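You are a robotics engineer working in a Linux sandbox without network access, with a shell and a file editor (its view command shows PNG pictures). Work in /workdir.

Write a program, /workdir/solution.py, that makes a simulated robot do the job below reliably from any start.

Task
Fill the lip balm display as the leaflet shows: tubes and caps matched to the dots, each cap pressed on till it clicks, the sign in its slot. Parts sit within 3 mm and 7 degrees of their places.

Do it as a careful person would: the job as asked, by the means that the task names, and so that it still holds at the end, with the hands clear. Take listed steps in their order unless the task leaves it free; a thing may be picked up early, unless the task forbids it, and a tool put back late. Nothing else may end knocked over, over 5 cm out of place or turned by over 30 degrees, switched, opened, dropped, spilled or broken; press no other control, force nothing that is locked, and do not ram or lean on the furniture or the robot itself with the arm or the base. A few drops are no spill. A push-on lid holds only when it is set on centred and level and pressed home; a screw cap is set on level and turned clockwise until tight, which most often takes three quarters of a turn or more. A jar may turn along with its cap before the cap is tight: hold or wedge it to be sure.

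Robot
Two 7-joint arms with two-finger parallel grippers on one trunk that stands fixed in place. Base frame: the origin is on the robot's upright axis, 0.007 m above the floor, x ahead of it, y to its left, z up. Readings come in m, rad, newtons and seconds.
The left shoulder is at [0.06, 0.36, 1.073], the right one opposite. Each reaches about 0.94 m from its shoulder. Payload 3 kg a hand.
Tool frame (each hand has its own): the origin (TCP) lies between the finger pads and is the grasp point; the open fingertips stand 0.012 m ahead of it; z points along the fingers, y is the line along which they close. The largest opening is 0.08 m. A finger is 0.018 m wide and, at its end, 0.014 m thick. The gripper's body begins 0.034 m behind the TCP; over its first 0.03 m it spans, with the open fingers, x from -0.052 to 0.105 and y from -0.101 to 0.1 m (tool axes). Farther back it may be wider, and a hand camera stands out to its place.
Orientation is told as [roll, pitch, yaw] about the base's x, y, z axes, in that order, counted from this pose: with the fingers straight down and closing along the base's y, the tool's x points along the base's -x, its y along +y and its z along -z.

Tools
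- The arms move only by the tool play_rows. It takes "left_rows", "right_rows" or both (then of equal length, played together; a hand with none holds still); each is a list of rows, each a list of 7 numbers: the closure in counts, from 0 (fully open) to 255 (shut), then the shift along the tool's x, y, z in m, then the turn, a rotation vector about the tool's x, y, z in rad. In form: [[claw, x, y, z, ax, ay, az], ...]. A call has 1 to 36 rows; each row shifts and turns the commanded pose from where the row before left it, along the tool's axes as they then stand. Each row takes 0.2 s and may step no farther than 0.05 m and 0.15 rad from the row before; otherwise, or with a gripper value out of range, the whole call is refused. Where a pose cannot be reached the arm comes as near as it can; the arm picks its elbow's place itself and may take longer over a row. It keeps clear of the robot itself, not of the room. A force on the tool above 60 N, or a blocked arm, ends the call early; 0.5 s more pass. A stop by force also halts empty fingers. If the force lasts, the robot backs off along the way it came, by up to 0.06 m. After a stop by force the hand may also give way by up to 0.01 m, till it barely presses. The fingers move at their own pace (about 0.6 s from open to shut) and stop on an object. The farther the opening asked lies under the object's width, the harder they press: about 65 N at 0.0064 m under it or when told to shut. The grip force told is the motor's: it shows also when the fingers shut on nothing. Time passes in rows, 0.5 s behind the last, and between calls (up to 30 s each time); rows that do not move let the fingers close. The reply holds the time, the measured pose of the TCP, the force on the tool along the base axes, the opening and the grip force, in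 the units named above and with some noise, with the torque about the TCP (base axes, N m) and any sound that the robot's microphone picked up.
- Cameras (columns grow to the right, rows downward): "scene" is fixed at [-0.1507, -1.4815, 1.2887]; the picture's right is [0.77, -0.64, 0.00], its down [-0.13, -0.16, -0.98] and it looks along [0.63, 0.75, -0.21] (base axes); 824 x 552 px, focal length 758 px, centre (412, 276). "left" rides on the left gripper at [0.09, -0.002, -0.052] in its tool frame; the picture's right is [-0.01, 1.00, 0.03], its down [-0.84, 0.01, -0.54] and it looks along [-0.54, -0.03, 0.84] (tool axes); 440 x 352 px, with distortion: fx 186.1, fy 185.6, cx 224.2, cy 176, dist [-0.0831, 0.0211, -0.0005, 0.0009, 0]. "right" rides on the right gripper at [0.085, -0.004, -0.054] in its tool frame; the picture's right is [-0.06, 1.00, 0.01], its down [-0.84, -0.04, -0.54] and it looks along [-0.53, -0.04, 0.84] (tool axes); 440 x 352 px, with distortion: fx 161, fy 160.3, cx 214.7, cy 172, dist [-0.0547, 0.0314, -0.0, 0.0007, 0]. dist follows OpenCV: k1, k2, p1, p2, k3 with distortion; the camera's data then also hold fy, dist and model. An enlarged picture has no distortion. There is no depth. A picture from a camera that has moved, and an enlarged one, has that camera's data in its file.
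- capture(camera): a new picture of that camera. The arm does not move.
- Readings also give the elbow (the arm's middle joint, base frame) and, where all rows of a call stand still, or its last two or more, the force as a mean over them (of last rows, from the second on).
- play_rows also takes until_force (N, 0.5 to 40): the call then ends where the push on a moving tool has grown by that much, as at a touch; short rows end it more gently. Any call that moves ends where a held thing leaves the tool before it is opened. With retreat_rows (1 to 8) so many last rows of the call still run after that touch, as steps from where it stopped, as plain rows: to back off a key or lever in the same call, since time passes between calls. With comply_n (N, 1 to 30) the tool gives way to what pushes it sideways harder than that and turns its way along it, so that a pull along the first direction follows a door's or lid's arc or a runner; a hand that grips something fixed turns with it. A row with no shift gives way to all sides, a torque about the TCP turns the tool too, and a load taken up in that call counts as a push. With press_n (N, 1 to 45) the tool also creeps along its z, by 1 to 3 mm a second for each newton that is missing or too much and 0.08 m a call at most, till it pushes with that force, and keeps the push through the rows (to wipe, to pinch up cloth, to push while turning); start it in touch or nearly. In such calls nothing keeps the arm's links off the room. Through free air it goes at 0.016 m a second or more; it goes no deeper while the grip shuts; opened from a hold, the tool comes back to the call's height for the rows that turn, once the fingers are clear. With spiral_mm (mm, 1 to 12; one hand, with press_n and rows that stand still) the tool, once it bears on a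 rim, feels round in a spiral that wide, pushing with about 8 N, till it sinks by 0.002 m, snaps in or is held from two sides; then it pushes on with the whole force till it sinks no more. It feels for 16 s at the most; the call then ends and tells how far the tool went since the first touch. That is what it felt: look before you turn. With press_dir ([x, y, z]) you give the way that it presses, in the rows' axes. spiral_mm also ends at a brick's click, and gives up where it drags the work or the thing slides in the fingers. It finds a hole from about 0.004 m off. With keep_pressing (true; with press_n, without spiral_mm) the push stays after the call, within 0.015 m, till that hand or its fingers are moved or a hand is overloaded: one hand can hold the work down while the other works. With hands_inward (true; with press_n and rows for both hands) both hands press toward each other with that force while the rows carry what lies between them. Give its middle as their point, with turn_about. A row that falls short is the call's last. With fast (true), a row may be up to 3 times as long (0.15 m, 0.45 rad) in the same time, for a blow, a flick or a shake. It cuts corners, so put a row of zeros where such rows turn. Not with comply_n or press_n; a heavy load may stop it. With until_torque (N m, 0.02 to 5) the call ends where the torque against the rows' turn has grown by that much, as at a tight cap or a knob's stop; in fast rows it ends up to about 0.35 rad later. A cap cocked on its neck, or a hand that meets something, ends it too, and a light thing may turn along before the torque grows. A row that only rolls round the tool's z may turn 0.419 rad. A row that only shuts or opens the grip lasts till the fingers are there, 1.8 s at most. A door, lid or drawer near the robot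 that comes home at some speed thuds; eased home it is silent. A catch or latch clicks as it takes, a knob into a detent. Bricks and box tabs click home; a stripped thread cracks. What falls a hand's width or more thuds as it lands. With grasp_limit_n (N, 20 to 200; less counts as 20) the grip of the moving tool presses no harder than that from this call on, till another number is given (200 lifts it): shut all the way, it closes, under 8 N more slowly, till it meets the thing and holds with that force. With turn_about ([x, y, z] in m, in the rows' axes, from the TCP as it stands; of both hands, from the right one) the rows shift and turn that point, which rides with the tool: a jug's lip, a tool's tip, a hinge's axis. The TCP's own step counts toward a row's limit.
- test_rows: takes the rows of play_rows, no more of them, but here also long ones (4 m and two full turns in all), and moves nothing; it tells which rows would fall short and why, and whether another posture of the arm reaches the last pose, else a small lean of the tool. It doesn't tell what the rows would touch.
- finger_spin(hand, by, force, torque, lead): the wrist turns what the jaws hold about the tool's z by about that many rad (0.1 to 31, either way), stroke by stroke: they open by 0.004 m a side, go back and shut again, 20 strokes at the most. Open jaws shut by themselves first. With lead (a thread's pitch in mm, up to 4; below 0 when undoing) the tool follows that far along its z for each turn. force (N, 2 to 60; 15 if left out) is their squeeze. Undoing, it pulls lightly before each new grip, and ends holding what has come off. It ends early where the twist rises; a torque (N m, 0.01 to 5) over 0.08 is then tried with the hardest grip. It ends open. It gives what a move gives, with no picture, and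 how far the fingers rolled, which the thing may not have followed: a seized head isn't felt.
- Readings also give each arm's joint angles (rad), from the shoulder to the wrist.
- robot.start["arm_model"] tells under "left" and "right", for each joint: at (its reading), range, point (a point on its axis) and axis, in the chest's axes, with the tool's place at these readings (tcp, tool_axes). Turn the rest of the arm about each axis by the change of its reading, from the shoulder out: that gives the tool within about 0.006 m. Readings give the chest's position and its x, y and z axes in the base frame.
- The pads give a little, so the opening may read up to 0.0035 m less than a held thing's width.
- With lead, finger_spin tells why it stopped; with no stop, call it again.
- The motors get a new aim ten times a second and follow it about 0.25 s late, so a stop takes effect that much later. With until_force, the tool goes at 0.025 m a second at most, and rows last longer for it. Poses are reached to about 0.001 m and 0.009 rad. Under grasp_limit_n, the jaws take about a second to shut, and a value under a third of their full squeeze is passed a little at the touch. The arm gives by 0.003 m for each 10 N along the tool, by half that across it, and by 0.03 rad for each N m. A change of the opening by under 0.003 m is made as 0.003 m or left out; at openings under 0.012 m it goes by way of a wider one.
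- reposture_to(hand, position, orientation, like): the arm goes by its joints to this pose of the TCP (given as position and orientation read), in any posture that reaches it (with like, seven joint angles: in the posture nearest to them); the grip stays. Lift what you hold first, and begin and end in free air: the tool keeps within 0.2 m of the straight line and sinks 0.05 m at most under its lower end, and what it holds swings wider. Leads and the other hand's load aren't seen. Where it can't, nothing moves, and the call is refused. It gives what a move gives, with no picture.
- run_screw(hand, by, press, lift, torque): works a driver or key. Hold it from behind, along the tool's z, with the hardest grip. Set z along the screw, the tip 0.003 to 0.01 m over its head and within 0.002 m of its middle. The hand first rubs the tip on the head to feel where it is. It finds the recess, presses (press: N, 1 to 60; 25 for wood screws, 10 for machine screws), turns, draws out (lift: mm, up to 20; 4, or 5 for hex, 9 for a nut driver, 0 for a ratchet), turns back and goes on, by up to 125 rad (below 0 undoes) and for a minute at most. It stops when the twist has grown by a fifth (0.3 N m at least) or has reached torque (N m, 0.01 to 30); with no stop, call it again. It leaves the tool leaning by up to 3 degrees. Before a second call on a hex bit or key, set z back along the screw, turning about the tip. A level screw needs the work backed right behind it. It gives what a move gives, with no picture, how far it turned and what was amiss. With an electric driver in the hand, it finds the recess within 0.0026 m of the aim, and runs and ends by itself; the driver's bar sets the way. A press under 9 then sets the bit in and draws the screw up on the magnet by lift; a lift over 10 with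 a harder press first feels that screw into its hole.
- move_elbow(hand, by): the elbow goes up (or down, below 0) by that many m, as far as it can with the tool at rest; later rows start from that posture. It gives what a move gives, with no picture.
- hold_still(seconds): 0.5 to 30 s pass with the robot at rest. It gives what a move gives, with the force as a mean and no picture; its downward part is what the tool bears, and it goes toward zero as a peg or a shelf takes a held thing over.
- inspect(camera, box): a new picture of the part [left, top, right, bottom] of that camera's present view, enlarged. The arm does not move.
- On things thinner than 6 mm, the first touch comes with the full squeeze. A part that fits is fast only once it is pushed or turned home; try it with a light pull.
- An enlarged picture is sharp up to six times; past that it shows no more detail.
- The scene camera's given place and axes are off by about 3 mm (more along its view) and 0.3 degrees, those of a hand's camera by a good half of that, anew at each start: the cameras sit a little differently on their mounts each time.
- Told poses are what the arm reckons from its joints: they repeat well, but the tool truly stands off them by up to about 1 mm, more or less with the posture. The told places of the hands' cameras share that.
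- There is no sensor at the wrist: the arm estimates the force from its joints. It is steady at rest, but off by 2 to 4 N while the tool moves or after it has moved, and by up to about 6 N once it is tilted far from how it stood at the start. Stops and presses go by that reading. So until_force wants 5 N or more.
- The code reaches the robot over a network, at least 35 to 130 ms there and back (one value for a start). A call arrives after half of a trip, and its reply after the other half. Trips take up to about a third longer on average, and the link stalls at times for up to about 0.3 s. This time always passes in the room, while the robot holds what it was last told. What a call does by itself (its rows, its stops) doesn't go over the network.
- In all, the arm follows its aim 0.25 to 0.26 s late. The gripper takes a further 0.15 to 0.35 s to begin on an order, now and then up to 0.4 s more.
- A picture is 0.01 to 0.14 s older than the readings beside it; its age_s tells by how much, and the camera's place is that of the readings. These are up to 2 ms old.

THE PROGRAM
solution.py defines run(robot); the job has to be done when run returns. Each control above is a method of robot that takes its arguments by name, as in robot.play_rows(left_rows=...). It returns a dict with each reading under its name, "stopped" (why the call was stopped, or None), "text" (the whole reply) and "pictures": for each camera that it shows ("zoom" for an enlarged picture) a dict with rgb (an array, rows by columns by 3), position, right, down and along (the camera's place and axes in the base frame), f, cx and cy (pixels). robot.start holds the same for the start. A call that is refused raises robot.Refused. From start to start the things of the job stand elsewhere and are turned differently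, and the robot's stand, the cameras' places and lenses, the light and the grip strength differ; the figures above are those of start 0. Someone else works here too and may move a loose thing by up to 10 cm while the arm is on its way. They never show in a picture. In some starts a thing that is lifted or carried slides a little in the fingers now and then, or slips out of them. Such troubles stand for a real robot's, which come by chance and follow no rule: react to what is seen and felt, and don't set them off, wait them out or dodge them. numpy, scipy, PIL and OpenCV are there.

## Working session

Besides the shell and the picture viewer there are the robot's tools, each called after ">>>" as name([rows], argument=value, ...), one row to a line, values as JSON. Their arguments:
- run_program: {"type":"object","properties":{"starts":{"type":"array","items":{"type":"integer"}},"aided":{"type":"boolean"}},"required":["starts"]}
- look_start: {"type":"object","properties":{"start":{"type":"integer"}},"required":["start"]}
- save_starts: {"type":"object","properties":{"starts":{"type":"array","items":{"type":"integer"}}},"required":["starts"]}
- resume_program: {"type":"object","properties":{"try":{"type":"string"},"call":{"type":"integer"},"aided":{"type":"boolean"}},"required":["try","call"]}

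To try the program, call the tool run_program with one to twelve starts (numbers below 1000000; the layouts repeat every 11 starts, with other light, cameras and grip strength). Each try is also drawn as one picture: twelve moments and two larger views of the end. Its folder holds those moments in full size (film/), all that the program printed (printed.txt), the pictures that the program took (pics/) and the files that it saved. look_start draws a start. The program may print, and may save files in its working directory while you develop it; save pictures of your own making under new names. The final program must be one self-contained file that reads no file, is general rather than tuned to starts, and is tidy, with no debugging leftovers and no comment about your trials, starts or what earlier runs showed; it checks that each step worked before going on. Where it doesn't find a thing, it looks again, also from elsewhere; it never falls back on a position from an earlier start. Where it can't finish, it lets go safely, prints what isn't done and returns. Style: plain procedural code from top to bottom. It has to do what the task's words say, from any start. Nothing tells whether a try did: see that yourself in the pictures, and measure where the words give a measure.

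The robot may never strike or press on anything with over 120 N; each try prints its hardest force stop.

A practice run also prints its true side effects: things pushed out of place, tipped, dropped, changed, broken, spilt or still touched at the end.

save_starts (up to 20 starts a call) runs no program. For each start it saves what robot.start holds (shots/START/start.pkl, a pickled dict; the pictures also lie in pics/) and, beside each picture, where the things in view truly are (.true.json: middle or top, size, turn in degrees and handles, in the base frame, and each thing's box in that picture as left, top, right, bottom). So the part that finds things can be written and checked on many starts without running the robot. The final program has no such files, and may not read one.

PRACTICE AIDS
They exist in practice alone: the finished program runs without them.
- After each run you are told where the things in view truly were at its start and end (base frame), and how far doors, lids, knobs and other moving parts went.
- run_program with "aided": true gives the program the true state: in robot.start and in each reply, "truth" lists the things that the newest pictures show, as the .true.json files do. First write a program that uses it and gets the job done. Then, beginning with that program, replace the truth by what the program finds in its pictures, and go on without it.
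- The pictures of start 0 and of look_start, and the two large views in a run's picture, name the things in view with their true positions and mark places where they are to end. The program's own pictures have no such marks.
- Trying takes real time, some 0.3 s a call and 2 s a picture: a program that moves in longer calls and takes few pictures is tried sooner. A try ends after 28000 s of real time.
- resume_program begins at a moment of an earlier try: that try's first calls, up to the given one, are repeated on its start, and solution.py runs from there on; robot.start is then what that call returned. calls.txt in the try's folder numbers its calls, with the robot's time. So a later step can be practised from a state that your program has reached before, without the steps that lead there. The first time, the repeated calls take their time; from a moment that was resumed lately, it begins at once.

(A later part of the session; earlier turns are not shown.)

```bash
cd /workdir && cat src/p3_vision.py
```

```text
# ---------------------------------------------------------------- pictures

def camera_pose(picture):
    left, _, right = np.linalg.svd(np.array([picture["right"], picture["down"], picture["along"]], float).T)
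    return np.array(picture["position"], float), left @ right


def make_view(arm, picture):
    """A picture with its corrected camera, where the hands were at that moment, and its colours."""
    camera = camera_pose(picture)
    tool = tool_holding(camera, (arm["camera_place"], arm["camera_axes"]))
    view = {"eye": camera[0] + tool[1] @ arm["camera_shift"], "axes": camera[1], "f": float(picture["f"]),
            "centre": np.array([picture["cx"], picture["cy"]], float), "arm": arm, "tool": tool,
            "hands": [(each["at"], *box) for each in arms.values()
                      for box in hand_boxes(each["width"] + (0 if each["held"] else 2 * MM))],
            "raw": cv2.GaussianBlur(picture["rgb"].astype(np.float32), (0, 0), 0.8)}
    set_colours(view)
    return view


def set_colours(view):
    view["rgb"] = view["raw"] / np.float32(view["arm"]["white"])
    view["hsv"], view["maps"] = cv2.cvtColor(view["rgb"], cv2.COLOR_RGB2HSV), {}


def look(robot, arm, points, margin=0.01):
    """An enlarged picture from the hand's camera that frames these points with a margin (m) around them."""
    eye, axes = from_frame(arm["at"], (arm["camera_place"], arm["camera_axes"]))
    local = (np.reshape(points, (-1, 3)) - eye) @ axes
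    depth = np.maximum(local[:, 2:], 0.02)
    flat = np.clip(np.concatenate([local[:, :2] - margin, local[:, :2] + margin]) / np.tile(depth, (2, 1)), -1.4, 1.4)
    pixels = cv2.projectPoints(np.c_[flat, np.ones(len(flat))], np.zeros(3), np.zeros(3),
                               arm["lens"], arm["distortion"])[0][:, 0]
    full = arm["picture_size"]
    low, high = np.clip(pixels.min(axis=0), 0, full), np.clip(pixels.max(axis=0), 0, full)
    half = full / 2 * np.clip(np.max((high - low) / full), 0.17, 0.99)
    middle = np.clip((low + high) / 2, half, full - half)
    reply = robot.inspect(camera=arm["name"], box=np.r_[middle - half, middle + half].astype(int).tolist())
    return make_view(arm, reply["pictures"]["zoom"])


def project(view, points):
    local = (points - view["eye"]) @ view["axes"]
    return view["centre"] + view["f"] * local[..., :2] / np.maximum(local[..., 2:], 0.005)


def rays(view, pixels):
    flat = (np.asarray(pixels, float) - view["centre"]) / view["f"]
    return np.concatenate([flat, np.ones_like(flat[..., :1])], axis=-1) @ view["axes"].T


def on_level(view, pixels, height):
    ray = rays(view, pixels)
    return view["eye"] + ray * ((height - view["eye"][2]) / np.minimum(ray[..., 2:], -0.01))


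def pixels_per_metre(view, point):
    return view["f"] / max((point - view["eye"]) @ view["axes"][:, 2], 0.01)


def in_picture(view, pixels, margin=0):
    height, width = view["rgb"].shape[:2]
    return np.all((pixels >= margin) & (pixels <= np.array([width, height]) - 1 - margin), axis=-1)


def sample(image, pixels):
    pixels = np.float32(pixels)
    return cv2.remap(image, pixels[..., 0], pixels[..., 1], cv2.INTER_LINEAR, borderMode=cv2.BORDER_REPLICATE)


def colour_map(view, colour):
    """How well each pixel matches one of the kit's colours, from 0 to 1."""
    if colour not in view["maps"]:
        hue, half_width, least, most = COLOURS[colour]
        h, s, v = cv2.split(view["hsv"])
        off = np.abs((h - hue + 180) % 360 - 180)
        match = np.clip((half_width - off) / 6 + 0.5, 0, 1) * np.clip((s - least) / 0.14 + 0.5, 0, 1)
        view["maps"][colour] = match * np.clip((most - s) / 0.06 + 0.5, 0, 1) * np.clip((v - 12) / 12, 0, 1)
    return view["maps"][colour]


def colour_mask(view, colour):
    """The pixels of a colour, leaving out broad areas such as a wooden top of a similar shade."""
    if (colour, "mask") not in view["maps"]:
        mask = colour_map(view, colour) > 0.5
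        if colour in ("orange", "yellow"):
            span = int(0.04 * view["f"] / max(view["eye"][2] - world["mat"], 0.1)) | 1
            saturation = view["hsv"][..., 1]
            broad = cv2.morphologyEx(cv2.medianBlur(saturation, 5), cv2.MORPH_OPEN, np.ones((span, span), np.uint8))
            mask &= saturation > broad + 0.1
        view["maps"][colour, "mask"] = cv2.morphologyEx(np.uint8(mask), cv2.MORPH_OPEN, np.ones((2, 2), np.uint8))
    return view["maps"][colour, "mask"]


def blobs(view, colour, least=6):
    """The connected patches of a colour, each as an array of pixels."""
    count, labels, stats, _ = cv2.connectedComponentsWithStats(colour_mask(view, colour))
    biggest = sorted(range(1, count), key=lambda i: -stats[i, cv2.CC_STAT_AREA])[:25]
    return [np.argwhere(labels == i)[:, ::-1].astype(float) for i in biggest if stats[i, cv2.CC_STAT_AREA] >= least]


def balance_white(view):
    """Take the pale mat, which fills most of the work area, as the camera's white."""
    height, width = view["raw"].shape[:2]
    spots = on_level(view, np.dstack(np.meshgrid(np.arange(width), np.arange(height))), world["mat"])
    pixels = view["raw"][(np.abs(spots[..., 0] - 0.76) < 0.1) & (np.abs(spots[..., 1]) < 0.3)]
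    palest = pixels.min(axis=1)
    white = np.median(pixels[palest >= np.median(palest)], axis=0)
    view["arm"]["white"] = white / white.mean()
    set_colours(view)


# ---------------------------------------------------------------- fitting outlines to edges
# An outline is a list of strokes (points, outward directions, what lies inside, directions along it).
# What lies inside is a colour's name, "dark", "light" or "any".

def line(start, end, outward, inside, count):
    points = np.linspace(start, end, count)
    return points, np.tile(outward, (count, 1)), inside, np.tile(unit(points[-1] - points[0]), (count, 1))


def arc(centre, a, b, radius, angles, inside, outward=None):
    spokes = np.cos(angles)[:, None] * a + np.sin(angles)[:, None] * b
    along = -np.sin(angles)[:, None] * a + np.cos(angles)[:, None] * b
    return centre + radius * spokes, spokes if outward is None else np.broadcast_to(outward, spokes.shape), inside, along


def find_edges(view, pixels, normals, inside, reach, sheen):
    """Along each normal, the offset in pixels of the best edge of the wanted kind, and whether there is one.

    A glossy part may show its colour only from sheen pixels inside its edge.
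    """
    steps = np.arange(-np.ceil(reach) - 3, np.ceil(reach) + 3.1, 0.5)
    track = pixels[:, None] + steps[:, None] * normals[:, None]
    side = normals[:, None, ::-1] * [1.2, -1.2]
    strip = (sample(view["rgb"], track) + sample(view["rgb"], track + side) + sample(view["rgb"], track - side)) / 3
    change = strip[:, 8:-4] - strip[:, 4:-8]
    strength = np.linalg.norm(change, axis=2)
    if inside in COLOURS:
        deep, within, beyond = (sample(colour_map(view, inside), track[:, 6:-6] + away * normals[:, None])
                                for away in (-sheen, -3, 3))
        fitting = np.clip(np.maximum(deep, within) - beyond, 0, 1)
    elif inside == "any":
        fitting = np.ones_like(strength)
    else:
        fitting = (change.sum(axis=2) > 0) == (inside == "dark")
    offsets = steps[6:-6]
    peak = np.zeros_like(strength, bool)
    peak[:, 1:-1] = (strength[:, 1:-1] >= strength[:, :-2]) & (strength[:, 1:-1] > strength[:, 2:])
    contrast = strength / (strip[:, 6:-6].mean(axis=2) + 40)
    score = peak * fitting * np.minimum(contrast, 0.5) * (contrast > 0.045) * np.exp(-0.7 * (offsets / reach) ** 2)
    best = np.clip(score.argmax(axis=1), 1, len(offsets) - 2)
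    rows = np.arange(len(best))
    before, at, after = strength[rows, best - 1], strength[rows, best], strength[rows, best + 1]
    fine = np.clip((after - before) / np.maximum(2 * (2 * at - before - after), 1e-6), -1, 1)
    return offsets[best] + 0.5 * fine, score[rows, best] > 0.015


def match_outline(view, strokes, reach, hidden):
    """For the outline's points: the normals, the edges' places, which are in sight and which have an edge."""
    points, outward, along = (np.concatenate([stroke[i] for stroke in strokes]) for i in (0, 1, 3))
    insides = np.concatenate([[stroke[2]] * len(stroke[0]) for stroke in strokes])
    pixels = project(view, points)
    normals = unit(project(view, points + 1e-4 * along) - pixels)[:, ::-1] * [1, -1]
    normals *= np.where(np.sum(normals * (project(view, points + 1e-4 * outward) - pixels), axis=1) < 0, -1, 1)[:, None]
    in_sight = in_picture(view, pixels, 4) & ~hidden(view, points)
    offsets, found = np.zeros(len(points)), np.zeros(len(points), bool)
    sheen = max(1.5 * MM * pixels_per_metre(view, points[0]), 3)
    for inside in set(insides[in_sight]):
        chosen = in_sight & (insides == inside)
        offsets[chosen], found[chosen] = find_edges(view, pixels[chosen], normals[chosen], inside, reach, sheen)
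    return normals, pixels + offsets[:, None] * normals, in_sight, found


def fit_outline(views, outline, spread, search, hidden):
    """Adjust the numbers that outline(numbers, view) takes, from zero, till it lies on the pictures' edges.

    spread says how far each number is expected to be off, search how far (m) to look for edges at first.
    Returns the numbers, the share of the visible outline that lies on an edge, and that many points.
    """
    spread = np.asarray(spread, float)
    free = np.flatnonzero(spread > 0)
    numbers = np.zeros(len(spread))

    def pixels_of(values, view):
        return project(view, np.concatenate([stroke[0] for stroke in outline(values, view)]))

    for narrowing in (1.0, 0.7, 0.45, 0.25, 0.1, 0.0):
        misses, slopes, widths, visible = [], [], [], 0
        for view in views:
            strokes = outline(numbers, view)
            # Misses count in pixels, or in quarter millimetres where the pixels are finer than that.
            pixel = 1 / pixels_per_metre(view, strokes[0][0][0])
            grain = max(0.25 * MM / pixel, 1.0)
            reach = float(np.clip(search * narrowing / pixel / grain, 3, 45))
            normals, edges, in_sight, found = match_outline(view, strokes, reach * grain, hidden)
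            normals, now = normals / grain, pixels_of(numbers, view)
            moved = [pixels_of(numbers + 0.01 * spread * (np.arange(len(spread)) == i), view) for i in free]
            slopes.append(np.array([100 * np.sum(normals * (then - now), axis=1) for then in moved]).T[found])
            misses.append(np.sum(normals * (edges - now), axis=1)[found])
            widths.append(np.full(found.sum(), reach))
            visible += in_sight.sum()
        miss, slope, width = np.concatenate(misses), np.concatenate(slopes), np.concatenate(widths)
        step = np.zeros(len(free))
        for tightening in (0.6, 0.4, 0.25, 0.15, 0.1):
            tolerance = np.maximum(width * tightening, 0.7)
            weight = 1 / (1 + ((miss - slope @ step) / tolerance) ** 2) ** 2 / np.maximum(tolerance, 1.0) ** 2
            step = np.linalg.solve((slope.T * weight) @ slope + np.eye(len(free)),
                                   (slope.T * weight) @ miss - numbers[free] / spread[free])
        numbers[free] += step * spread[free]
    good = int(np.sum(np.abs(miss - slope @ step) < 1.3))
    return numbers, good / max(visible, 1), good


def fit_pose(views, thing, pose, shift, turning, search, pivot=(0, 0, 0)):
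    """Refine a thing's pose.  shift is the expected error along the base axes, turning that about its own."""
    centre, hidden = placed(pose, pivot), hidden_test(thing, ("tube", thing[1]))
    inner = placed(pose, np.linspace(bounds_of(thing), bounds_of(thing).mean(axis=0), 3).reshape(-1, 3))
    views = [view for view in views if in_picture(view, project(view, inner)).any()]
    if not views:
        return pose, 0.0

    def adjusted(numbers):
        return shifted(turned_about(pose, centre, pose[1] @ numbers[3:]), numbers[:3])

    spread = [*np.broadcast_to(shift, 3), *np.broadcast_to(turning, 3)]
    numbers, share, count = fit_outline(views, lambda n, view: outline_of(thing, adjusted(n), view, pose),
                                        spread, search, hidden)
    return adjusted(numbers), share if count >= 15 else 0.0


# ---------------------------------------------------------------- the shapes' outlines

def pad_outline(tool, width):
    """The pads' edges as the hand's own camera sees them."""
    strokes, x = [], PAD_HALF_WIDTH
    for side in (-1, 1):
        inner, short, outer = side * (width / 2 / MM + np.array([1.5, PAD_THICKNESS - 1, PAD_THICKNESS]))
        strokes += [line([x, outer, PAD_BACK + 1], [x, outer, PAD_FRONT - 3], [0, side, 0], "dark", 10),
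                    line([-x, inner, PAD_BACK], [-x, short, PAD_BACK], [-1, 0, -1], "dark", 8),
                    line([x, inner, PAD_FRONT], [x, short, PAD_FRONT], [0, 0, 1], "dark", 8)]
    return [(tool[0] + points @ tool[1].T * MM, outward @ tool[1].T, inside, along @ tool[1].T)
            for points, outward, inside, along in strokes]


def stand_outline(pose):
    """The dots, the empty holes, the slot and the upper edges of the blocks."""
    x, y, _ = pose[1].T
    circle = np.linspace(0, 2 * np.pi, 16, endpoint=False)
    strokes = []
    for colour, hole in HOLES.items():
        strokes.append(arc(placed(pose, hole) - size(DOT_AHEAD) * x, x, y, size(DOT_RADIUS), circle, colour))
        if ("tube", colour) not in world["done"]:
            strokes.append(arc(placed(pose, hole), x, y, size(HOLE_RADIUS), circle, "dark"))
    for (front, right, _), (back, left, top) in STAND_BLOCKS:
        ends = placed(pose, [(front, right + 5, top), (front, left - 5, top)])
        strokes.append(line(*ends, -x, "any", 12))
        for side in (left, right):
            ends = placed(pose, [(front + 3, side, top), (min(back - 3, front + 42), side, top)])
            strokes.append(line(*ends, y, "any", 5))
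    for side in (-1, 1):
        edge, end = SLOT_X + side * SLOT_HALF_WIDTH, side * SLOT_HALF_LENGTH
        strokes.append(line(*placed(pose, [(edge, -68, SLOT_TOP), (edge, 68, SLOT_TOP)]), side * x, "dark", 12))
        ends = placed(pose, [(SLOT_X - 1.5, end, SLOT_TOP), (SLOT_X + 1.5, end, SLOT_TOP)])
        strokes.append(line(*ends, side * y, "dark", 3))
    return strokes


def round_outline(pose, view, radius, low, high, inside, chamfers, count):
    """The silhouette of a cylinder that runs from low to high along the pose's z.

    chamfers tells how much each end's rim is cut back, or None to leave that end out.
    """
    axis = pose[1][:, 2]
    to_eye = view["eye"] - pose[0]
    facing = to_eye - axis * (to_eye @ axis)
    a, b = unit(facing), np.cross(axis, unit(facing))
    grazing = np.arccos(min(size(radius) / max(np.linalg.norm(facing), 1e-6), 1.0))
    strokes = []
    for side in (-1, 1):
        spoke = np.cos(grazing) * a + side * np.sin(grazing) * b
        foot = pose[0] + size(radius) * spoke
        strokes.append(line(foot + axis * size(low + 2), foot + axis * size(high - 2.5), spoke, inside, count))
    for cut, level, way in zip(chamfers, (low, high), (-1, 1)):
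        if cut is not None:
            elevation = np.arctan2(way * (to_eye @ axis - size(level)), np.linalg.norm(facing))
            rim = (level - way * cut, radius) if abs(elevation) > 45 * DEG else (level, radius - cut)
            # At a low angle a coloured end mirrors the room, so that the colour stops at its near rim.
            far_rim = elevation > (22 * DEG if inside in COLOURS else 0)
            angles = np.linspace(-1.0, 1.0, 11) + np.pi * far_rim
            strokes.append(arc(pose[0] + axis * size(rim[0]), a, b, size(rim[1]), angles, inside, way * axis))
    return strokes


def tube_outline(pose, view, colour):
    axis = pose[1][:, 2]
    facing = unit(np.cross(np.cross(axis, view["eye"] - pose[0]), axis))
    collar = arc(placed(pose, (0, 0, TUBE_BODY)), facing, np.cross(axis, facing), size(NECK_RADIUS),
                 np.linspace(-0.9, 0.9, 11), colour, axis)
    body = round_outline(pose, view, TUBE_RADIUS, 0, TUBE_BODY, colour, (FOOT_CHAMFER, None), 14)
    neck = round_outline(pose, view, NECK_RADIUS, TUBE_BODY + 2, TUBE_LENGTH, "any", (None, NECK_CHAMFER), 5)
    return body + [collar] + neck


def shows_face(view, pose):
    """Whether the sign at this pose is seen from far enough round to show its green stripe."""
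    return abs(unit(view["eye"] - placed(pose, (0, 0, SIGN_HEIGHT))) @ pose[1][:, 0]) > 0.3


def sign_outline(pose, view, face_on):
    """The sign's green stripe and its other edges, or, seen edge on, the sides of its bright top."""
    x, y, z = pose[1].T
    half, top, low = SIGN_HALF_LENGTH, SIGN_HEIGHT, SIGN_HEIGHT - SIGN_STRIPE
    if not face_on:
        return [line(*placed(pose, [(face, 3 - half, top), (face, half - 3, top)]), face * x, "light", 30)
                for face in (-SIGN_THICKNESS / 2, SIGN_THICKNESS / 2)]
    face = np.sign((view["eye"] - pose[0]) @ x) * SIGN_THICKNESS / 2
    levels = (top, z, "stripe", 24), (low, -z, "stripe", 24), (0, -z, "any", 8)
    strokes = [line(*placed(pose, [(face, 2 - half, level), (face, half - 2, level)]), *rest) for level, *rest in levels]
    for side in (-1, 1):
        for start, end, inside, count in ((low + 1.5, top - 1.5, "stripe", 6), (12, low - 2, "any", 14)):
            ends = placed(pose, [(face, side * half, start), (face, side * half, end)])
            strokes.append(line(*ends, side * y, inside, count))
    return strokes


def outline_of(thing, pose, view, first_guess):
    """A tube's z runs from its foot, a cap's from its mouth, the sign's from its lower edge (x goes through it)."""
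    kind, colour = thing
    if kind == "tube":
        return tube_outline(pose, view, colour)
    if kind == "cap":
        return round_outline(pose, view, CAP_RADIUS, 0, CAP_LENGTH, colour, (0, CAP_CHAMFER), 8)
    return sign_outline(pose, view, shows_face(view, first_guess)) if kind == "sign" else stand_outline(pose)
```

```bash
cd /workdir && cat src/p4_scene.py
```

```text
# ---------------------------------------------------------------- what stands where
# world["loose"] holds the poses of the things that lie about, world["done"] names those in their places.

def seat_of(thing):
    """A thing's pose in the finished display."""
    if thing == SIGN:
        point = (SLOT_X, 0, SLOT_TOP - SLOT_DEPTH)
    else:
        point = np.add(HOLES[thing[1]], (0, 0, TUBE_BODY * (thing[0] == "cap") - HOLE_DEPTH))
    return placed(world["stand"], point), world["stand"][1]


def known_poses():
    poses = {**world["loose"], **{thing: seat_of(thing) for thing in world["done"]}}
    for arm in arms.values():
        if arm["held"]:
            poses[arm["held"]] = from_frame(arm["at"], arm["in_hand"])
    return poses


def bounds_of(thing):
    """The corners of a thing's bounding box in its own nominal millimetres."""
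    if thing == STAND:
        return corners(STAND_BLOCKS[0][0], (*STAND_BLOCKS[0][1][:2], SLOT_TOP))
    radius = RADIUS[thing[0]]
    half = SIGN_HALF_LENGTH if thing == SIGN else radius
    return corners((-radius, -half, 0), (radius, half, LENGTH[thing[0]]))


def solids(*left_out):
    """The known things as beads (x, y, z, radius) for the round ones and boxes (pose, low, high) for the rest."""
    beads, boxes = [np.zeros((0, 4))], []
    if world["stand"] and STAND not in left_out:
        boxes += [(world["stand"], size(low), size(high)) for low, high in STAND_BLOCKS]
    for thing, pose in known_poses().items():
        if thing == SIGN and thing not in left_out:
            boxes.append((pose, *size(bounds_of(SIGN)[[0, -1]])))
        elif thing not in left_out:
            levels = np.linspace(5.5, LENGTH[thing[0]] - 5.5, int(LENGTH[thing[0]] / 6))
            centres = placed(pose, levels[:, None] * UP)
            beads.append(np.c_[centres, np.full(len(levels), size(RADIUS[thing[0]]))])
    return np.concatenate(beads), boxes


def hand_boxes(width):
    """The fingers (the first six) and the hand's body as boxes (low, high) in the tool frame."""
    finger = np.multiply(FINGER_BOXES, MM) + [0, width / 2, 0]
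    return np.concatenate([finger, np.sort(finger * [1, -1, 1], axis=1), np.multiply(BODY_BOXES, MM)])


def hidden_test(*left_out):
    """A function that tells which points a view cannot see for the hands and the other known things."""
    beads, boxes = solids(*left_out)

    def hidden(view, points):
        sight, to_beads = points - view["eye"], beads[:, :3] - view["eye"]
        distance = np.linalg.norm(sight, axis=1, keepdims=True)
        along = sight / distance @ to_beads.T
        near = np.sum(to_beads ** 2, axis=1) - along ** 2 < (beads[:, 3] + 0.5 * MM) ** 2
        poses, lows, highs = zip(*boxes, *view["hands"])
        origins, axes = (np.array(each) for each in zip(*poses))
        starts, ways = (view["eye"] - origins)[:, None] @ axes, sight @ axes + 1e-9
        a, b = (np.array(lows)[:, None] - starts) / ways, (np.array(highs)[:, None] - starts) / ways
        enters, leaves = np.minimum(a, b).max(axis=2), np.maximum(a, b).min(axis=2)
        return (np.any(near & (along > 0) & (along < distance + 4 * MM), axis=1)
                | np.any((enters < leaves) & (leaves > 0) & (enters < 0.995), axis=0))

    return hidden


def support_height(points):
    """The height of the mat or the stand under each point."""
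    local = (points - world["stand"][0]) @ world["stand"][1]
    height = np.zeros(len(points))
    for low, high in size(STAND_BLOCKS):
        height[np.all((local[:, :2] > low[:2]) & (local[:, :2] < high[:2]), axis=1)] = high[2]
    return world["mat"] + height


# ---------------------------------------------------------------- finding things

def guess_stand(view):
    """Find the pattern of the seven dots.  Returns the stand's pose and its apparent scale, or None."""
    spots = {colour: size(np.subtract(hole, (DOT_AHEAD, 0, 0))) for colour, hole in HOLES.items()}
    wanted = {colour: complex(*spot[:2]) for colour, spot in spots.items()}
    seen = {}
    for colour, spot in spots.items():
        seen[colour] = []
        for blob in blobs(view, colour, 4):
            point = on_level(view, blob.mean(axis=0), world["mat"] + spot[2])
            if 0.1 < len(blob) / (np.pi * (size(DOT_RADIUS) * pixels_per_metre(view, point)) ** 2) < 2.5:
                seen[colour].append(complex(*point[:2]))
    best, best_score = None, 3.0
    for one, two in combinations(HOLES, 2):
        for a, b in product(seen[one], seen[two]):
            factor = (b - a) / (wanted[two] - wanted[one])
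            origin = a - factor * wanted[one]
            if 0.8 < abs(factor) < 1.25:
                misses = [min([abs(point - origin - factor * wanted[colour]) for point in seen[colour]], default=1)
                          for colour in HOLES]
                score = np.sum(np.exp(-(np.array(misses) / 0.005) ** 2))
                if score > best_score:
                    pose = np.array([origin.real, origin.imag, world["mat"]]), yawed(np.angle(factor))
                    best, best_score = (pose, abs(factor)), score
    return best


def measure_kit(views):
    """Measure the mat's height and the kit's scale from the stand as both cameras see it."""
    guesses = [(view, guess_stand(view)) for view in views]
    guesses = [(view, *guess) for view, guess in guesses if guess]
    if len({view["arm"]["name"] for view, _, _ in guesses}) < 2:
        return False
    sights = [unit(placed(pose, (0, 0, 40)) - view["eye"]) for view, pose, _ in guesses]
    across = [np.eye(3) - np.outer(sight, sight) for sight in sights]
    middle = np.linalg.solve(sum(across), sum(each @ view["eye"] for each, (view, _, _) in zip(across, guesses)))
    view, pose, factor = guesses[0]
    scale = world["scale"] * factor * (view["eye"][2] - middle[2]) / (view["eye"] - placed(pose, (0, 0, 40)))[2]
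    pose = middle - 40 * MM * scale * UP, pose[1]

    def outline(numbers, seen_by):
        offset = numbers[5:] * seen_by["arm"]["side"]
        axes = yawed(numbers[3]) @ pose[1] * (1 + numbers[4]) * scale / world["scale"]
        return stand_outline((pose[0] + numbers[:3] + offset, axes))

    spread = [0.005] * 3 + [0.05, 0.03] + [1.2 * MM] * 3
    numbers, share, _ = fit_outline([view for view, _, _ in guesses], outline, spread, 0.004, hidden_test(STAND))
    if share < 0.6:
        return False
    world["stand"] = pose[0] + numbers[:3], yawed(numbers[3]) @ pose[1]
    world["mat"], world["scale"] = world["stand"][0][2], scale * (1 + numbers[4])
    return True


def follow_stand(views):
    """Measure the stand's pose anew, wherever it now is.  Returns how far it has gone, or None if it isn't seen."""
    before = world["stand"]
    for view in [None] + views:
        guess = guess_stand(view) if view else ((np.r_[before[0][:2], world["mat"]], before[1]), 1.0)
        if guess:
            world["stand"] = guess[0]
            pose, share = fit_pose(views, STAND, guess[0], (0.004, 0.004, MM), (0, 0, 0.04), 0.004)
            if share > 0.6:
                world["stand"] = pose
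                return np.abs(placed(pose, bounds_of(STAND)) - placed(before, bounds_of(STAND))).max()
    world["stand"] = before
    return None


def colour_scores(views, thing, feet, axes, hidden=None):
    """For each guess at a round part: how much of its colour lies inside and around it, and how much is in sight."""
    radius, length = size(RADIUS[thing[0]]), size(COLOURED_LENGTH[thing[0]])
    inner = [(u, v, 0) for u in (-0.65, 0, 0.65) for v in (-0.8, -0.4, 0, 0.4, 0.8)]
    outer = [(u, v, 0) for u in (-1.45, 1.45) for v in (-0.6, 0, 0.6)]
    outer += [(u, v, v) for u in (-0.5, 0, 0.5) for v in (-1, 1)]
    u, v, beyond = np.array(inner + outer).T
    inside, outside, in_sight = np.zeros((3, len(feet)))
    for view in views if len(feet) else ():
        centres = feet + axes * length / 2
        sight = unit(centres - view["eye"])
        sideways = unit(np.cross(axes, sight))
        end_on = np.abs(np.sum(axes * sight, axis=1, keepdims=True))
        extent = length / 2 * np.sqrt(1 - end_on ** 2) + radius * end_on * np.sqrt(np.maximum(1 - u ** 2, 0))
        points = (centres[:, None] + (radius * u)[:, None] * sideways[:, None]
                  + (v * extent + 0.45 * radius * beyond)[..., None] * np.cross(sight, sideways)[:, None])
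        pixels = project(view, points)
        match = sample(np.float32(colour_mask(view, thing[1])), pixels)
        shown = in_picture(view, pixels)
        if hidden and shown.any():
            shown[shown] = ~hidden(view, (points - radius * sight[:, None])[shown])
        weight = shown[:, :len(inner)].mean(axis=1)
        inside += (match * shown)[:, :len(inner)].mean(axis=1)
        outside += (match * shown)[:, len(inner):].mean(axis=1) * weight
        in_sight += weight
    return inside / (in_sight + 0.15), outside / (in_sight + 0.15), in_sight


def part_guesses(views, thing):
    """Where a part could stand or lie, going by the patches of its colour: rows of (foot, axis)."""
    radius, length = size(RADIUS[thing[0]]), size(COLOURED_LENGTH[thing[0]])
    level_axes = np.array([yawed(angle)[:, 0] for angle in np.arange(0, 360, 15) * DEG])
    guesses = [np.zeros((0, 6))]
    for view in views:
        for blob in blobs(view, thing[1]):
            middle = on_level(view, blob.mean(axis=0), world["mat"] + length / 2)
            if not 0.3 < len(blob) / (radius * pixels_per_metre(view, middle)) ** 2 < 40:
                continue
            for level in world["mat"] + size([0] + [high[2] for _, high in STAND_BLOCKS[:2]]):
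                middles = np.array([on_level(view, blob.mean(axis=0), level + share * length)
                                    for share in np.linspace(0.1, 0.9, 9)])
                feet = np.c_[middles[:, :2], np.full(len(middles), level)]
                guesses.append(np.c_[feet, np.tile(UP, (len(feet), 1))][np.abs(support_height(feet) - level) < MM])
                middle = on_level(view, blob.mean(axis=0), level + radius)
                if abs(support_height(middle[None])[0] - level) < MM:
                    guesses.append(np.c_[middle - level_axes * length / 2, level_axes])
    guesses, beads = np.concatenate(guesses), solids(thing)[0]
    middles = guesses[:, :3] + guesses[:, 3:] * length / 2
    room = np.linalg.norm(middles[:, None] - beads[:, :3], axis=2).min(axis=1, initial=1.0)
    seats = [np.r_[seat_of((thing[0], colour))[0], UP] for colour in HOLES
             if (("tube", colour) in world["done"]) == (thing[0] == "cap") and (thing[0], colour) not in world["done"]]
    return np.vstack([guesses[(guesses[:, 0] < FARTHEST) & (room > 1.5 * radius)], *seats])


def is_upright(pose):
    return pose[1][2, 2] > 0.9


def fit_resting(views, thing, pose, search):
    """Refine the pose of a thing that rests on something level."""
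    if thing == SIGN:
        return fit_pose(views, SIGN, pose, (search, search, MM), (0.004, 0.1, 0.08), search, (0, 0, SIGN_HEIGHT))
    turning = 0.0 if is_upright(pose) else (0.15, 0.15, 0)
    return fit_pose(views, thing, pose, (search, search, MM), turning, search, (0, 0, LENGTH[thing[0]] / 2))


def find_part(views, thing, last_seen):
    """The likeliest pose of a part, and the share of its outline that was found there."""
    guesses = part_guesses(views, thing)
    inside, around, _ = colour_scores(views, thing, guesses[:, :3], guesses[:, 3:])
    guesses = guesses[np.argsort(around - inside - 0.2 * guesses[:, 5])[:80]]
    bonus = 0.12 * guesses[:, 5]
    if last_seen:
        guesses, bonus = np.vstack([guesses, np.r_[last_seen[0], last_seen[1][:, 2]]]), np.r_[bonus, 0.2]
    inside, around, in_sight = colour_scores(views, thing, guesses[:, :3], guesses[:, 3:], hidden_test(thing))
    scores = inside - around + bonus - 0.15 * np.clip(2 - in_sight, 0, 2)
    found, tried = [], []
    for i in np.argsort(-scores):
        if scores[i] < max(0.3, scores.max() - 0.12) or len(tried) == 3:
            break
        if all(np.linalg.norm(guesses[i, :3] - each) > 0.006 for each in tried):
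            tried.append(guesses[i, :3])
            pose, share = fit_resting(views, thing, (guesses[i, :3], rotation_between(UP, guesses[i, 3:])), 0.004)
            found.append((share + scores[i], pose, share))
    return max(found, key=lambda each: each[0], default=(0, None, 0.0))[1:]


def find_sign(views):
    """Find the standing sign by the long green stripe at its top."""
    found = []
    for view in views:
        for blob in blobs(view, "stripe", 15):
            points = on_level(view, blob, world["mat"] + size(SIGN_HEIGHT - SIGN_STRIPE / 2))
            along = np.linalg.svd(points - points.mean(axis=0), full_matrices=False)[2][0]
            along *= np.sign(along[1])
            spread = (points - points.mean(axis=0)) @ along
            if not 0.9 < np.ptp(spread) / size(SIGN_HALF_LENGTH) < 2.4:
                continue
            for offset in (spread.min() + size(SIGN_HALF_LENGTH), spread.max() - size(SIGN_HALF_LENGTH)):
                foot = np.r_[(points.mean(axis=0) + offset * along)[:2], world["mat"]]
                found.append(fit_resting(views, SIGN, (foot, yawed(np.arctan2(-along[0], along[1]))), 0.005))
    return max((each for each in found if each[1] > 0.45), key=lambda each: each[1], default=(None, 0.0))


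def presence(views, thing, pose):
    """How clearly a thing's colour shows where it should be, or None if that place is out of sight."""
    if thing[0] == "tube":
        # Seen from its end, a tube hides behind its white neck.
        views = [view for view in views if unit(view["eye"] - pose[0]) @ pose[1][:, 2] < 0.92]
    if thing != SIGN:
        inside, _, in_sight = colour_scores(views, thing, pose[0][None], pose[1][None, :, 2], hidden_test(thing))
        return inside[0] if in_sight[0] > 0.6 else None
    stripe = placed(pose, np.linspace((0, -66, 85), (0, 66, 85), 20))
    matches = []
    for view in views:
        if not shows_face(view, pose) or size(SIGN_STRIPE) * pixels_per_metre(view, stripe[10]) < 5:
            continue
        pixels = project(view, stripe)
        nearby = cv2.dilate(colour_map(view, "stripe"), np.ones((7, 7), np.uint8))
        matches.extend(sample(nearby, pixels[None])[0][in_picture(view, pixels) & ~hidden_test(SIGN)(view, stripe)])
    return np.mean(matches) if len(matches) > 12 else None


def review(views, near):
    """Check that the loose things in sight are still there, and refine those near a point."""
    for thing, pose in list(world["loose"].items()):
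        score = presence(views, thing, pose)
        if score is None or score > 0.12 and np.linalg.norm(pose[0] - near) > 0.15:
            continue
        refined, share = fit_resting(views, thing, pose, 0.003)
        if share > 0.6:
            world["loose"][thing] = refined
        elif score <= 0.12 and world["missed"].count(thing) < 2:
            world["missed"].append(thing)
            raise RuntimeError(f"the {named(thing)} is no longer where it was")


def calibrate_camera(robot, arm):
    """Correct the camera's given place by where it sees the hand's own pads."""
    for x, y in ((0.55, 0.17), (0.58, 0.22), (0.52, 0.20)):
        travel(robot, arm, (np.array([x, arm["side"] * y, 0.95]), tool_axes(0, -30 * DEG)))
        view = look(robot, arm, np.concatenate([stroke[0] for stroke in pad_outline(arm["at"], arm["width"])]))
        numbers, share, _ = fit_outline(
            [view], lambda n, _: pad_outline(shifted(view["tool"], view["axes"] @ n), arm["width"]),
            (MM, MM, 3 * MM), 0.006, lambda _, points: np.zeros(len(points), bool))
        if share > 0.85:
            arm["camera_shift"] = -arm["camera_axes"] @ numbers
            return


def overview(robot, arm, place, band):
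    """Three pictures side by side of a band of the work top."""
    if not arm["held"]:
        arm["claw"] = 0
    travel(robot, arm, (np.multiply(place, (1, arm["side"], 1)), tool_axes(0)))
    views = []
    for aside in (0.0, -0.22, 0.22):
        y = arm["at"][0][1] + aside
        frame = np.array([(band[0], y, 0), (band[1], y, 0.09), (band[1], y - 0.13, 0.03), (band[1], y + 0.13, 0.03)])
        views.append(look(robot, arm, frame + world["mat"] * UP, 0.005))
        if world["stand"] is None and aside == 0:
            balance_white(views[0])
    return views


def is_in_place(thing, pose):
    """Whether a thing at this pose is in its place in the display; a cap may still want pressing."""
    middle = (0, 0, LENGTH[thing[0]] / 2)
    off = placed(pose, middle) - placed(seat_of(thing), middle)
    low_enough = abs(off[2]) < (5 * MM if thing[0] == "cap" else 2.5 * MM)
    return np.linalg.norm(off[:2]) < 2.8 * MM and low_enough and angle_between(pose[1][:, 2], UP) < 6 * DEG


def find_things(views, last_seen):
    """Find each thing that is neither in its place nor in a hand.  Returns the least sure one's share."""
    for thing in list(world["done"]):
        score = presence(views, thing, seat_of(thing))
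        if score is not None and score < 0.12:
            world["done"].discard(thing)
            world["clicked"].discard(thing)
    world["loose"], shares = {}, {}
    wanted = [SIGN] + [(kind, colour) for kind in ("tube", "cap") for colour in HOLES]
    wanted = [thing for thing in wanted if thing not in known_poses()]
    # The second round knows what hides what.
    for thing in wanted + wanted:
        world["loose"].pop(thing, None)
        pose, shares[thing] = find_sign(views) if thing == SIGN else find_part(views, thing, last_seen.get(thing))
        if shares[thing] > 0.3:
            world["loose"][thing] = pose
    return min(shares.values(), default=1.0)


def survey(robot):
    """Find the stand and all the loose things, looking from more places while one is missing or in doubt."""
    views, last_seen = [], world["loose"]
    world["views"] = views
    for number, lookout in enumerate(LOOKOUTS):
        for arm in arms.values():
            views += overview(robot, arm, *lookout)
        if number == 0 or world["stand"] is None and not measure_kit(views):
            continue
        if follow_stand(views) is not None and find_things(views, last_seen) > 0.5:
            break
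    if world["stand"] is None:
        raise RuntimeError("the stand was not found")
    for thing, pose in list(world["loose"].items()):
        if is_in_place(thing, pose):
            del world["loose"][thing]
            world["done"].add(thing)
    things = {**world["loose"], STAND: world["stand"]}
    world["far"] = max(world["far"], *(placed(pose, bounds_of(thing))[:, 0].max() for thing, pose in things.items()))
```

```bash
cd /workdir && cat src/p5_plan.py
```

```text
# ---------------------------------------------------------------- choosing grasps
# A pose's cost grows as the arm nears the end of its reach or the hand comes close to something.

def obstacles(near, *left_out):
    """The known things around a point as rows of (x, y, z, radius)."""
    beads, boxes = solids(*left_out)
    spots = [beads]
    for (origin, axes), low, high in boxes:
        counts = ((high - low) / (0.007, 0.007, 0.025)).astype(int) + 2
        x, y, z = (np.linspace(*each) for each in zip(low, high, counts))
        points = origin + np.array(list(product(x, y, z[1:]))) @ axes.T
        spots.append(np.c_[points, np.zeros(len(points))])
    spots = np.concatenate(spots)
    return spots[np.linalg.norm(spots[:, :2] - near[:2], axis=1) < 0.19]


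def stretch(arm, point, pointing):
    """How far the arm's two long links must reach for this place of the tool; they span 0.719 m."""
    wrist = point - 0.207 * pointing - arm["shoulder"]
    along = wrist @ pointing
    return np.hypot(np.sqrt(max(wrist @ wrist - along ** 2, 0)) - 0.088, along)


def clearance(arm, pose, width, spots):
    """The hand's least distance from the spots, the mat and the leaflet that leans behind the kit."""
    camera = arm["camera_place"] + (0.004, 0, -0.005)
    boxes = np.concatenate([hand_boxes(width), [[camera - 0.015, camera + 0.015]]])
    middles, halves = boxes.mean(axis=1), (boxes[:, 1] - boxes[:, 0]) / 2

    def room(origin, normal):
        local = normal @ pose[1]
        return (pose[0] - origin) @ normal + middles @ local - halves @ np.abs(local)

    over_mat = room(world["mat"] * UP, UP)[len(FINGER_BOXES) * 2:].min()
    before_leaflet = room(np.array([world["far"] + 0.035, 0, world["mat"]]), unit(np.array([-1, 0, 0.4]))).min()
    local = (spots[:, :3] - pose[0]) @ pose[1]
    close = local[:, 2] < 0.035
    outside = np.maximum(np.abs(local[close, None] - middles) - halves, 0)
    gaps = np.sqrt(np.sum(outside ** 2, axis=2).min(axis=1)) - spots[close, 3]
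    return min(over_mat, before_leaflet, gaps.min(initial=1.0))


def pose_cost(arm, pose, width, spots):
    above = raised_to(pose, world["mat"] + 0.19)
    reach = max(stretch(arm, each[0], pose[1][:, 2]) for each in (pose, above))
    if reach > 0.712 or pose[1][2, 2] > -0.35:
        return np.inf
    wrist = abs(wrist_turn(arm, pose)[1])
    gap = clearance(arm, pose, width, spots) if wrist < 148 * DEG else 0.0
    if gap < 1.5 * MM:
        return np.inf
    return (max(reach - 0.685, 0) / 0.018) ** 2 + (max(0.011 - gap, 0) / 0.0035) ** 2 + (wrist / (150 * DEG)) ** 4


def grasp_at(nominal_mm, axes):
    """A thing's pose in the tool frame when the pads' middle is on this point of it, with the tool at these axes."""
    return in_frame((size(nominal_mm) - PAD_MIDDLE * MM * axes[:, 2], axes), (np.zeros(3), np.eye(3)))


def best_holding(arm, pose, in_hand, width, spots):
    """The cheapest way round a part's axis to hold it at this pose: (cost, the tool's pose)."""
    axis = pose[1][:, 2]
    axes = rotation_between(UP, axis) @ yawed(0 if is_upright(pose) else np.arctan2(axis[1], axis[0]))
    best = np.inf, None
    for spin in np.arange(0, 360, 10 if is_upright(pose) else 180) * DEG:
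        tool = tool_holding((pose[0], axes @ yawed(spin)), in_hand)
        tips = tool[0][2] + 12.2 * MM * tool[1][2, 2] - PAD_HALF_WIDTH * MM * abs(tool[1][2, 0])
        tool = shifted(tool, max(pose[0][2] - size(CAP_RADIUS) * (not is_upright(pose)) + 2 * MM - tips, 0) * UP)
        best = min(best, (pose_cost(arm, tool, width, spots), tool), key=lambda each: each[0])
    return best


def opening(kind, spare):
    return 2 * size(RADIUS[kind]) + spare


def plan_part(thing, goal):
    """The best grasp that serves both for picking a part up and for standing it at the goal: (cost, arm, pose)."""
    kind, pose = thing[0], world["loose"][thing]
    here, there = obstacles(pose[0], thing), obstacles(goal[0], thing, ("tube", thing[1]))
    best = np.inf, None, None
    for tilt, height, arm in product(sorted(range(-65, 60, 5), key=abs), GRASP_HEIGHTS[kind], arms.values()):
        cost = (tilt / 25) ** 2 + GRASP_HEIGHTS[kind].index(height) * 0.5
        if cost < best[0]:
            in_hand = grasp_at((0, 0, height), tool_axes(0, tilt * DEG))
            picking, tool = best_holding(arm, pose, in_hand, opening(kind, PICK_SPARE), here)
            if cost + picking < best[0]:
                cost += picking + best_holding(arm, goal, in_hand, opening(kind, RELEASE_SPARE), there)[0]
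                best = min(best, (cost, arm, tool), key=lambda each: each[0])
    return best


def plan_press(cap):
    """The best pose for shut fingertips on top of a cap: (cost, arm, pose)."""
    seat = seat_of(cap)
    spots = obstacles(seat[0], cap, ("tube", cap[1]))
    best = np.inf, None, None
    for tilt, arm in product(sorted(range(-30, 35, 5), key=abs), arms.values()):
        cost = (tilt / 10) ** 2 + 4 * (np.linalg.norm(arm["at"][0] - seat[0]) > 0.1)
        if cost < best[0]:
            axes = tool_axes(0, tilt * DEG)
            touching = np.array([6.0 * np.sign(tilt), 0, 12.2]) * MM
            in_hand = in_frame((size(CAP_LENGTH) * UP - axes @ touching, axes), (np.zeros(3), np.eye(3)))
            pressing, tool = best_holding(arm, seat, in_hand, 0.0, spots)
            best = min(best, (cost + pressing, arm, tool), key=lambda each: each[0])
    return best


def slot_entry(lean, depth):
    """The sign's pose when it leans toward the robot and reaches this far (m) into the slot."""
    mouth = placed(world["stand"], (SLOT_X, 0, SLOT_TOP))
    axes = world["stand"][1] @ turn([0, -lean, 0])
    return mouth - depth * axes[:, 2], axes


def best_lean(arm, in_hand):
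    """The least costly lean at which this arm can bring the held sign into the slot: (cost, lean)."""
    spots = obstacles(seat_of(SIGN)[0], SIGN)
    options = []
    for degrees in (0, 3, 8, 12, 16, 20):
        depth = size(SLOT_DEPTH if degrees <= 3 else 12)
        tool = tool_holding(slot_entry(degrees * DEG, depth), in_hand)
        cost = pose_cost(arm, tool, SIGN_OPENING, spots) + degrees / 3 + 6 * (degrees > 3)
        options.append((cost, degrees * DEG))
    return min(options)


def plan_sign():
    """The best pinch on the sign's top edge: (cost, arm, pose, the sign's pose in the hand)."""
    pose = world["loose"][SIGN]
    spots = obstacles(pose[0], SIGN)
    top_edge = size(np.linspace((0, -SIGN_HALF_LENGTH, SIGN_HEIGHT), (0, SIGN_HALF_LENGTH, SIGN_HEIGHT), 29))
    best = np.inf, None, None, None
    for tilt, along, side, arm in product(range(-30, 35, 10), (0, -25, 25, -50, 50), (-90, 90), arms.values()):
        point = (0, along, SIGN_HEIGHT - 9.5)
        in_hand = grasp_at(point, tool_axes(side * DEG, tilt * DEG))
        for lean in range(-16, 28, 4):
            cost = (tilt / 25) ** 2 + (along / 60) ** 2 + (lean / 11) ** 2
            if cost >= best[0]:
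                continue
            tool = tool_holding(turned_about(pose, placed(pose, point), -lean * DEG * pose[1][:, 1]), in_hand)
            edge = from_frame(tool, in_hand)
            edge = np.c_[edge[0] + top_edge @ edge[1].T, np.zeros(len(top_edge))]
            cost += pose_cost(arm, tool, SIGN_OPENING, np.concatenate([spots, edge]))
            if cost < best[0]:
                best = min(best, (cost + best_lean(arm, in_hand)[0], arm, tool, in_hand), key=lambda each: each[0])
    return best


def is_bare_mat(views, point):
    """Whether a patch around the point is plain and pale in the views that show it."""
    patch = point + np.array(list(product(np.linspace(-0.02, 0.02, 11), np.linspace(-0.02, 0.02, 11), [0])))
    hidden, verdicts = hidden_test(), []
    for view in views:
        pixels = project(view, patch)
        shown = in_picture(view, pixels) & ~hidden(view, patch)
        if shown.mean() > 0.7:
            _, saturation, value = sample(view["hsv"], pixels[None])[0][shown].T
            verdicts.append(saturation.max() < 0.2 and value.min() > 0.65 * np.median(value))
    return bool(verdicts) and all(verdicts)


def free_place(*left_out):
    """An upright pose on bare mat with room around it, as near as can be to where both arms reach with ease."""
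    spots = obstacles(np.array([0.7, 0.0]), *left_out)
    options = []
    for x, y in product(np.arange(0.62, 0.78, 0.015), np.arange(-0.14, 0.15, 0.02)):
        room = np.linalg.norm(spots[:, :2] - (x, y), axis=1).min(initial=1.0)
        options.append((np.hypot(x - 0.68, y) + 5 * max(0.06 - room, 0), x, y, room))
    for _, x, y, room in sorted(options):
        point = np.array([x, y, world["mat"]])
        if room > 0.03 and is_bare_mat(world["views"], point):
            return point, np.eye(3)
    raise RuntimeError("there is no free place on the mat")
```

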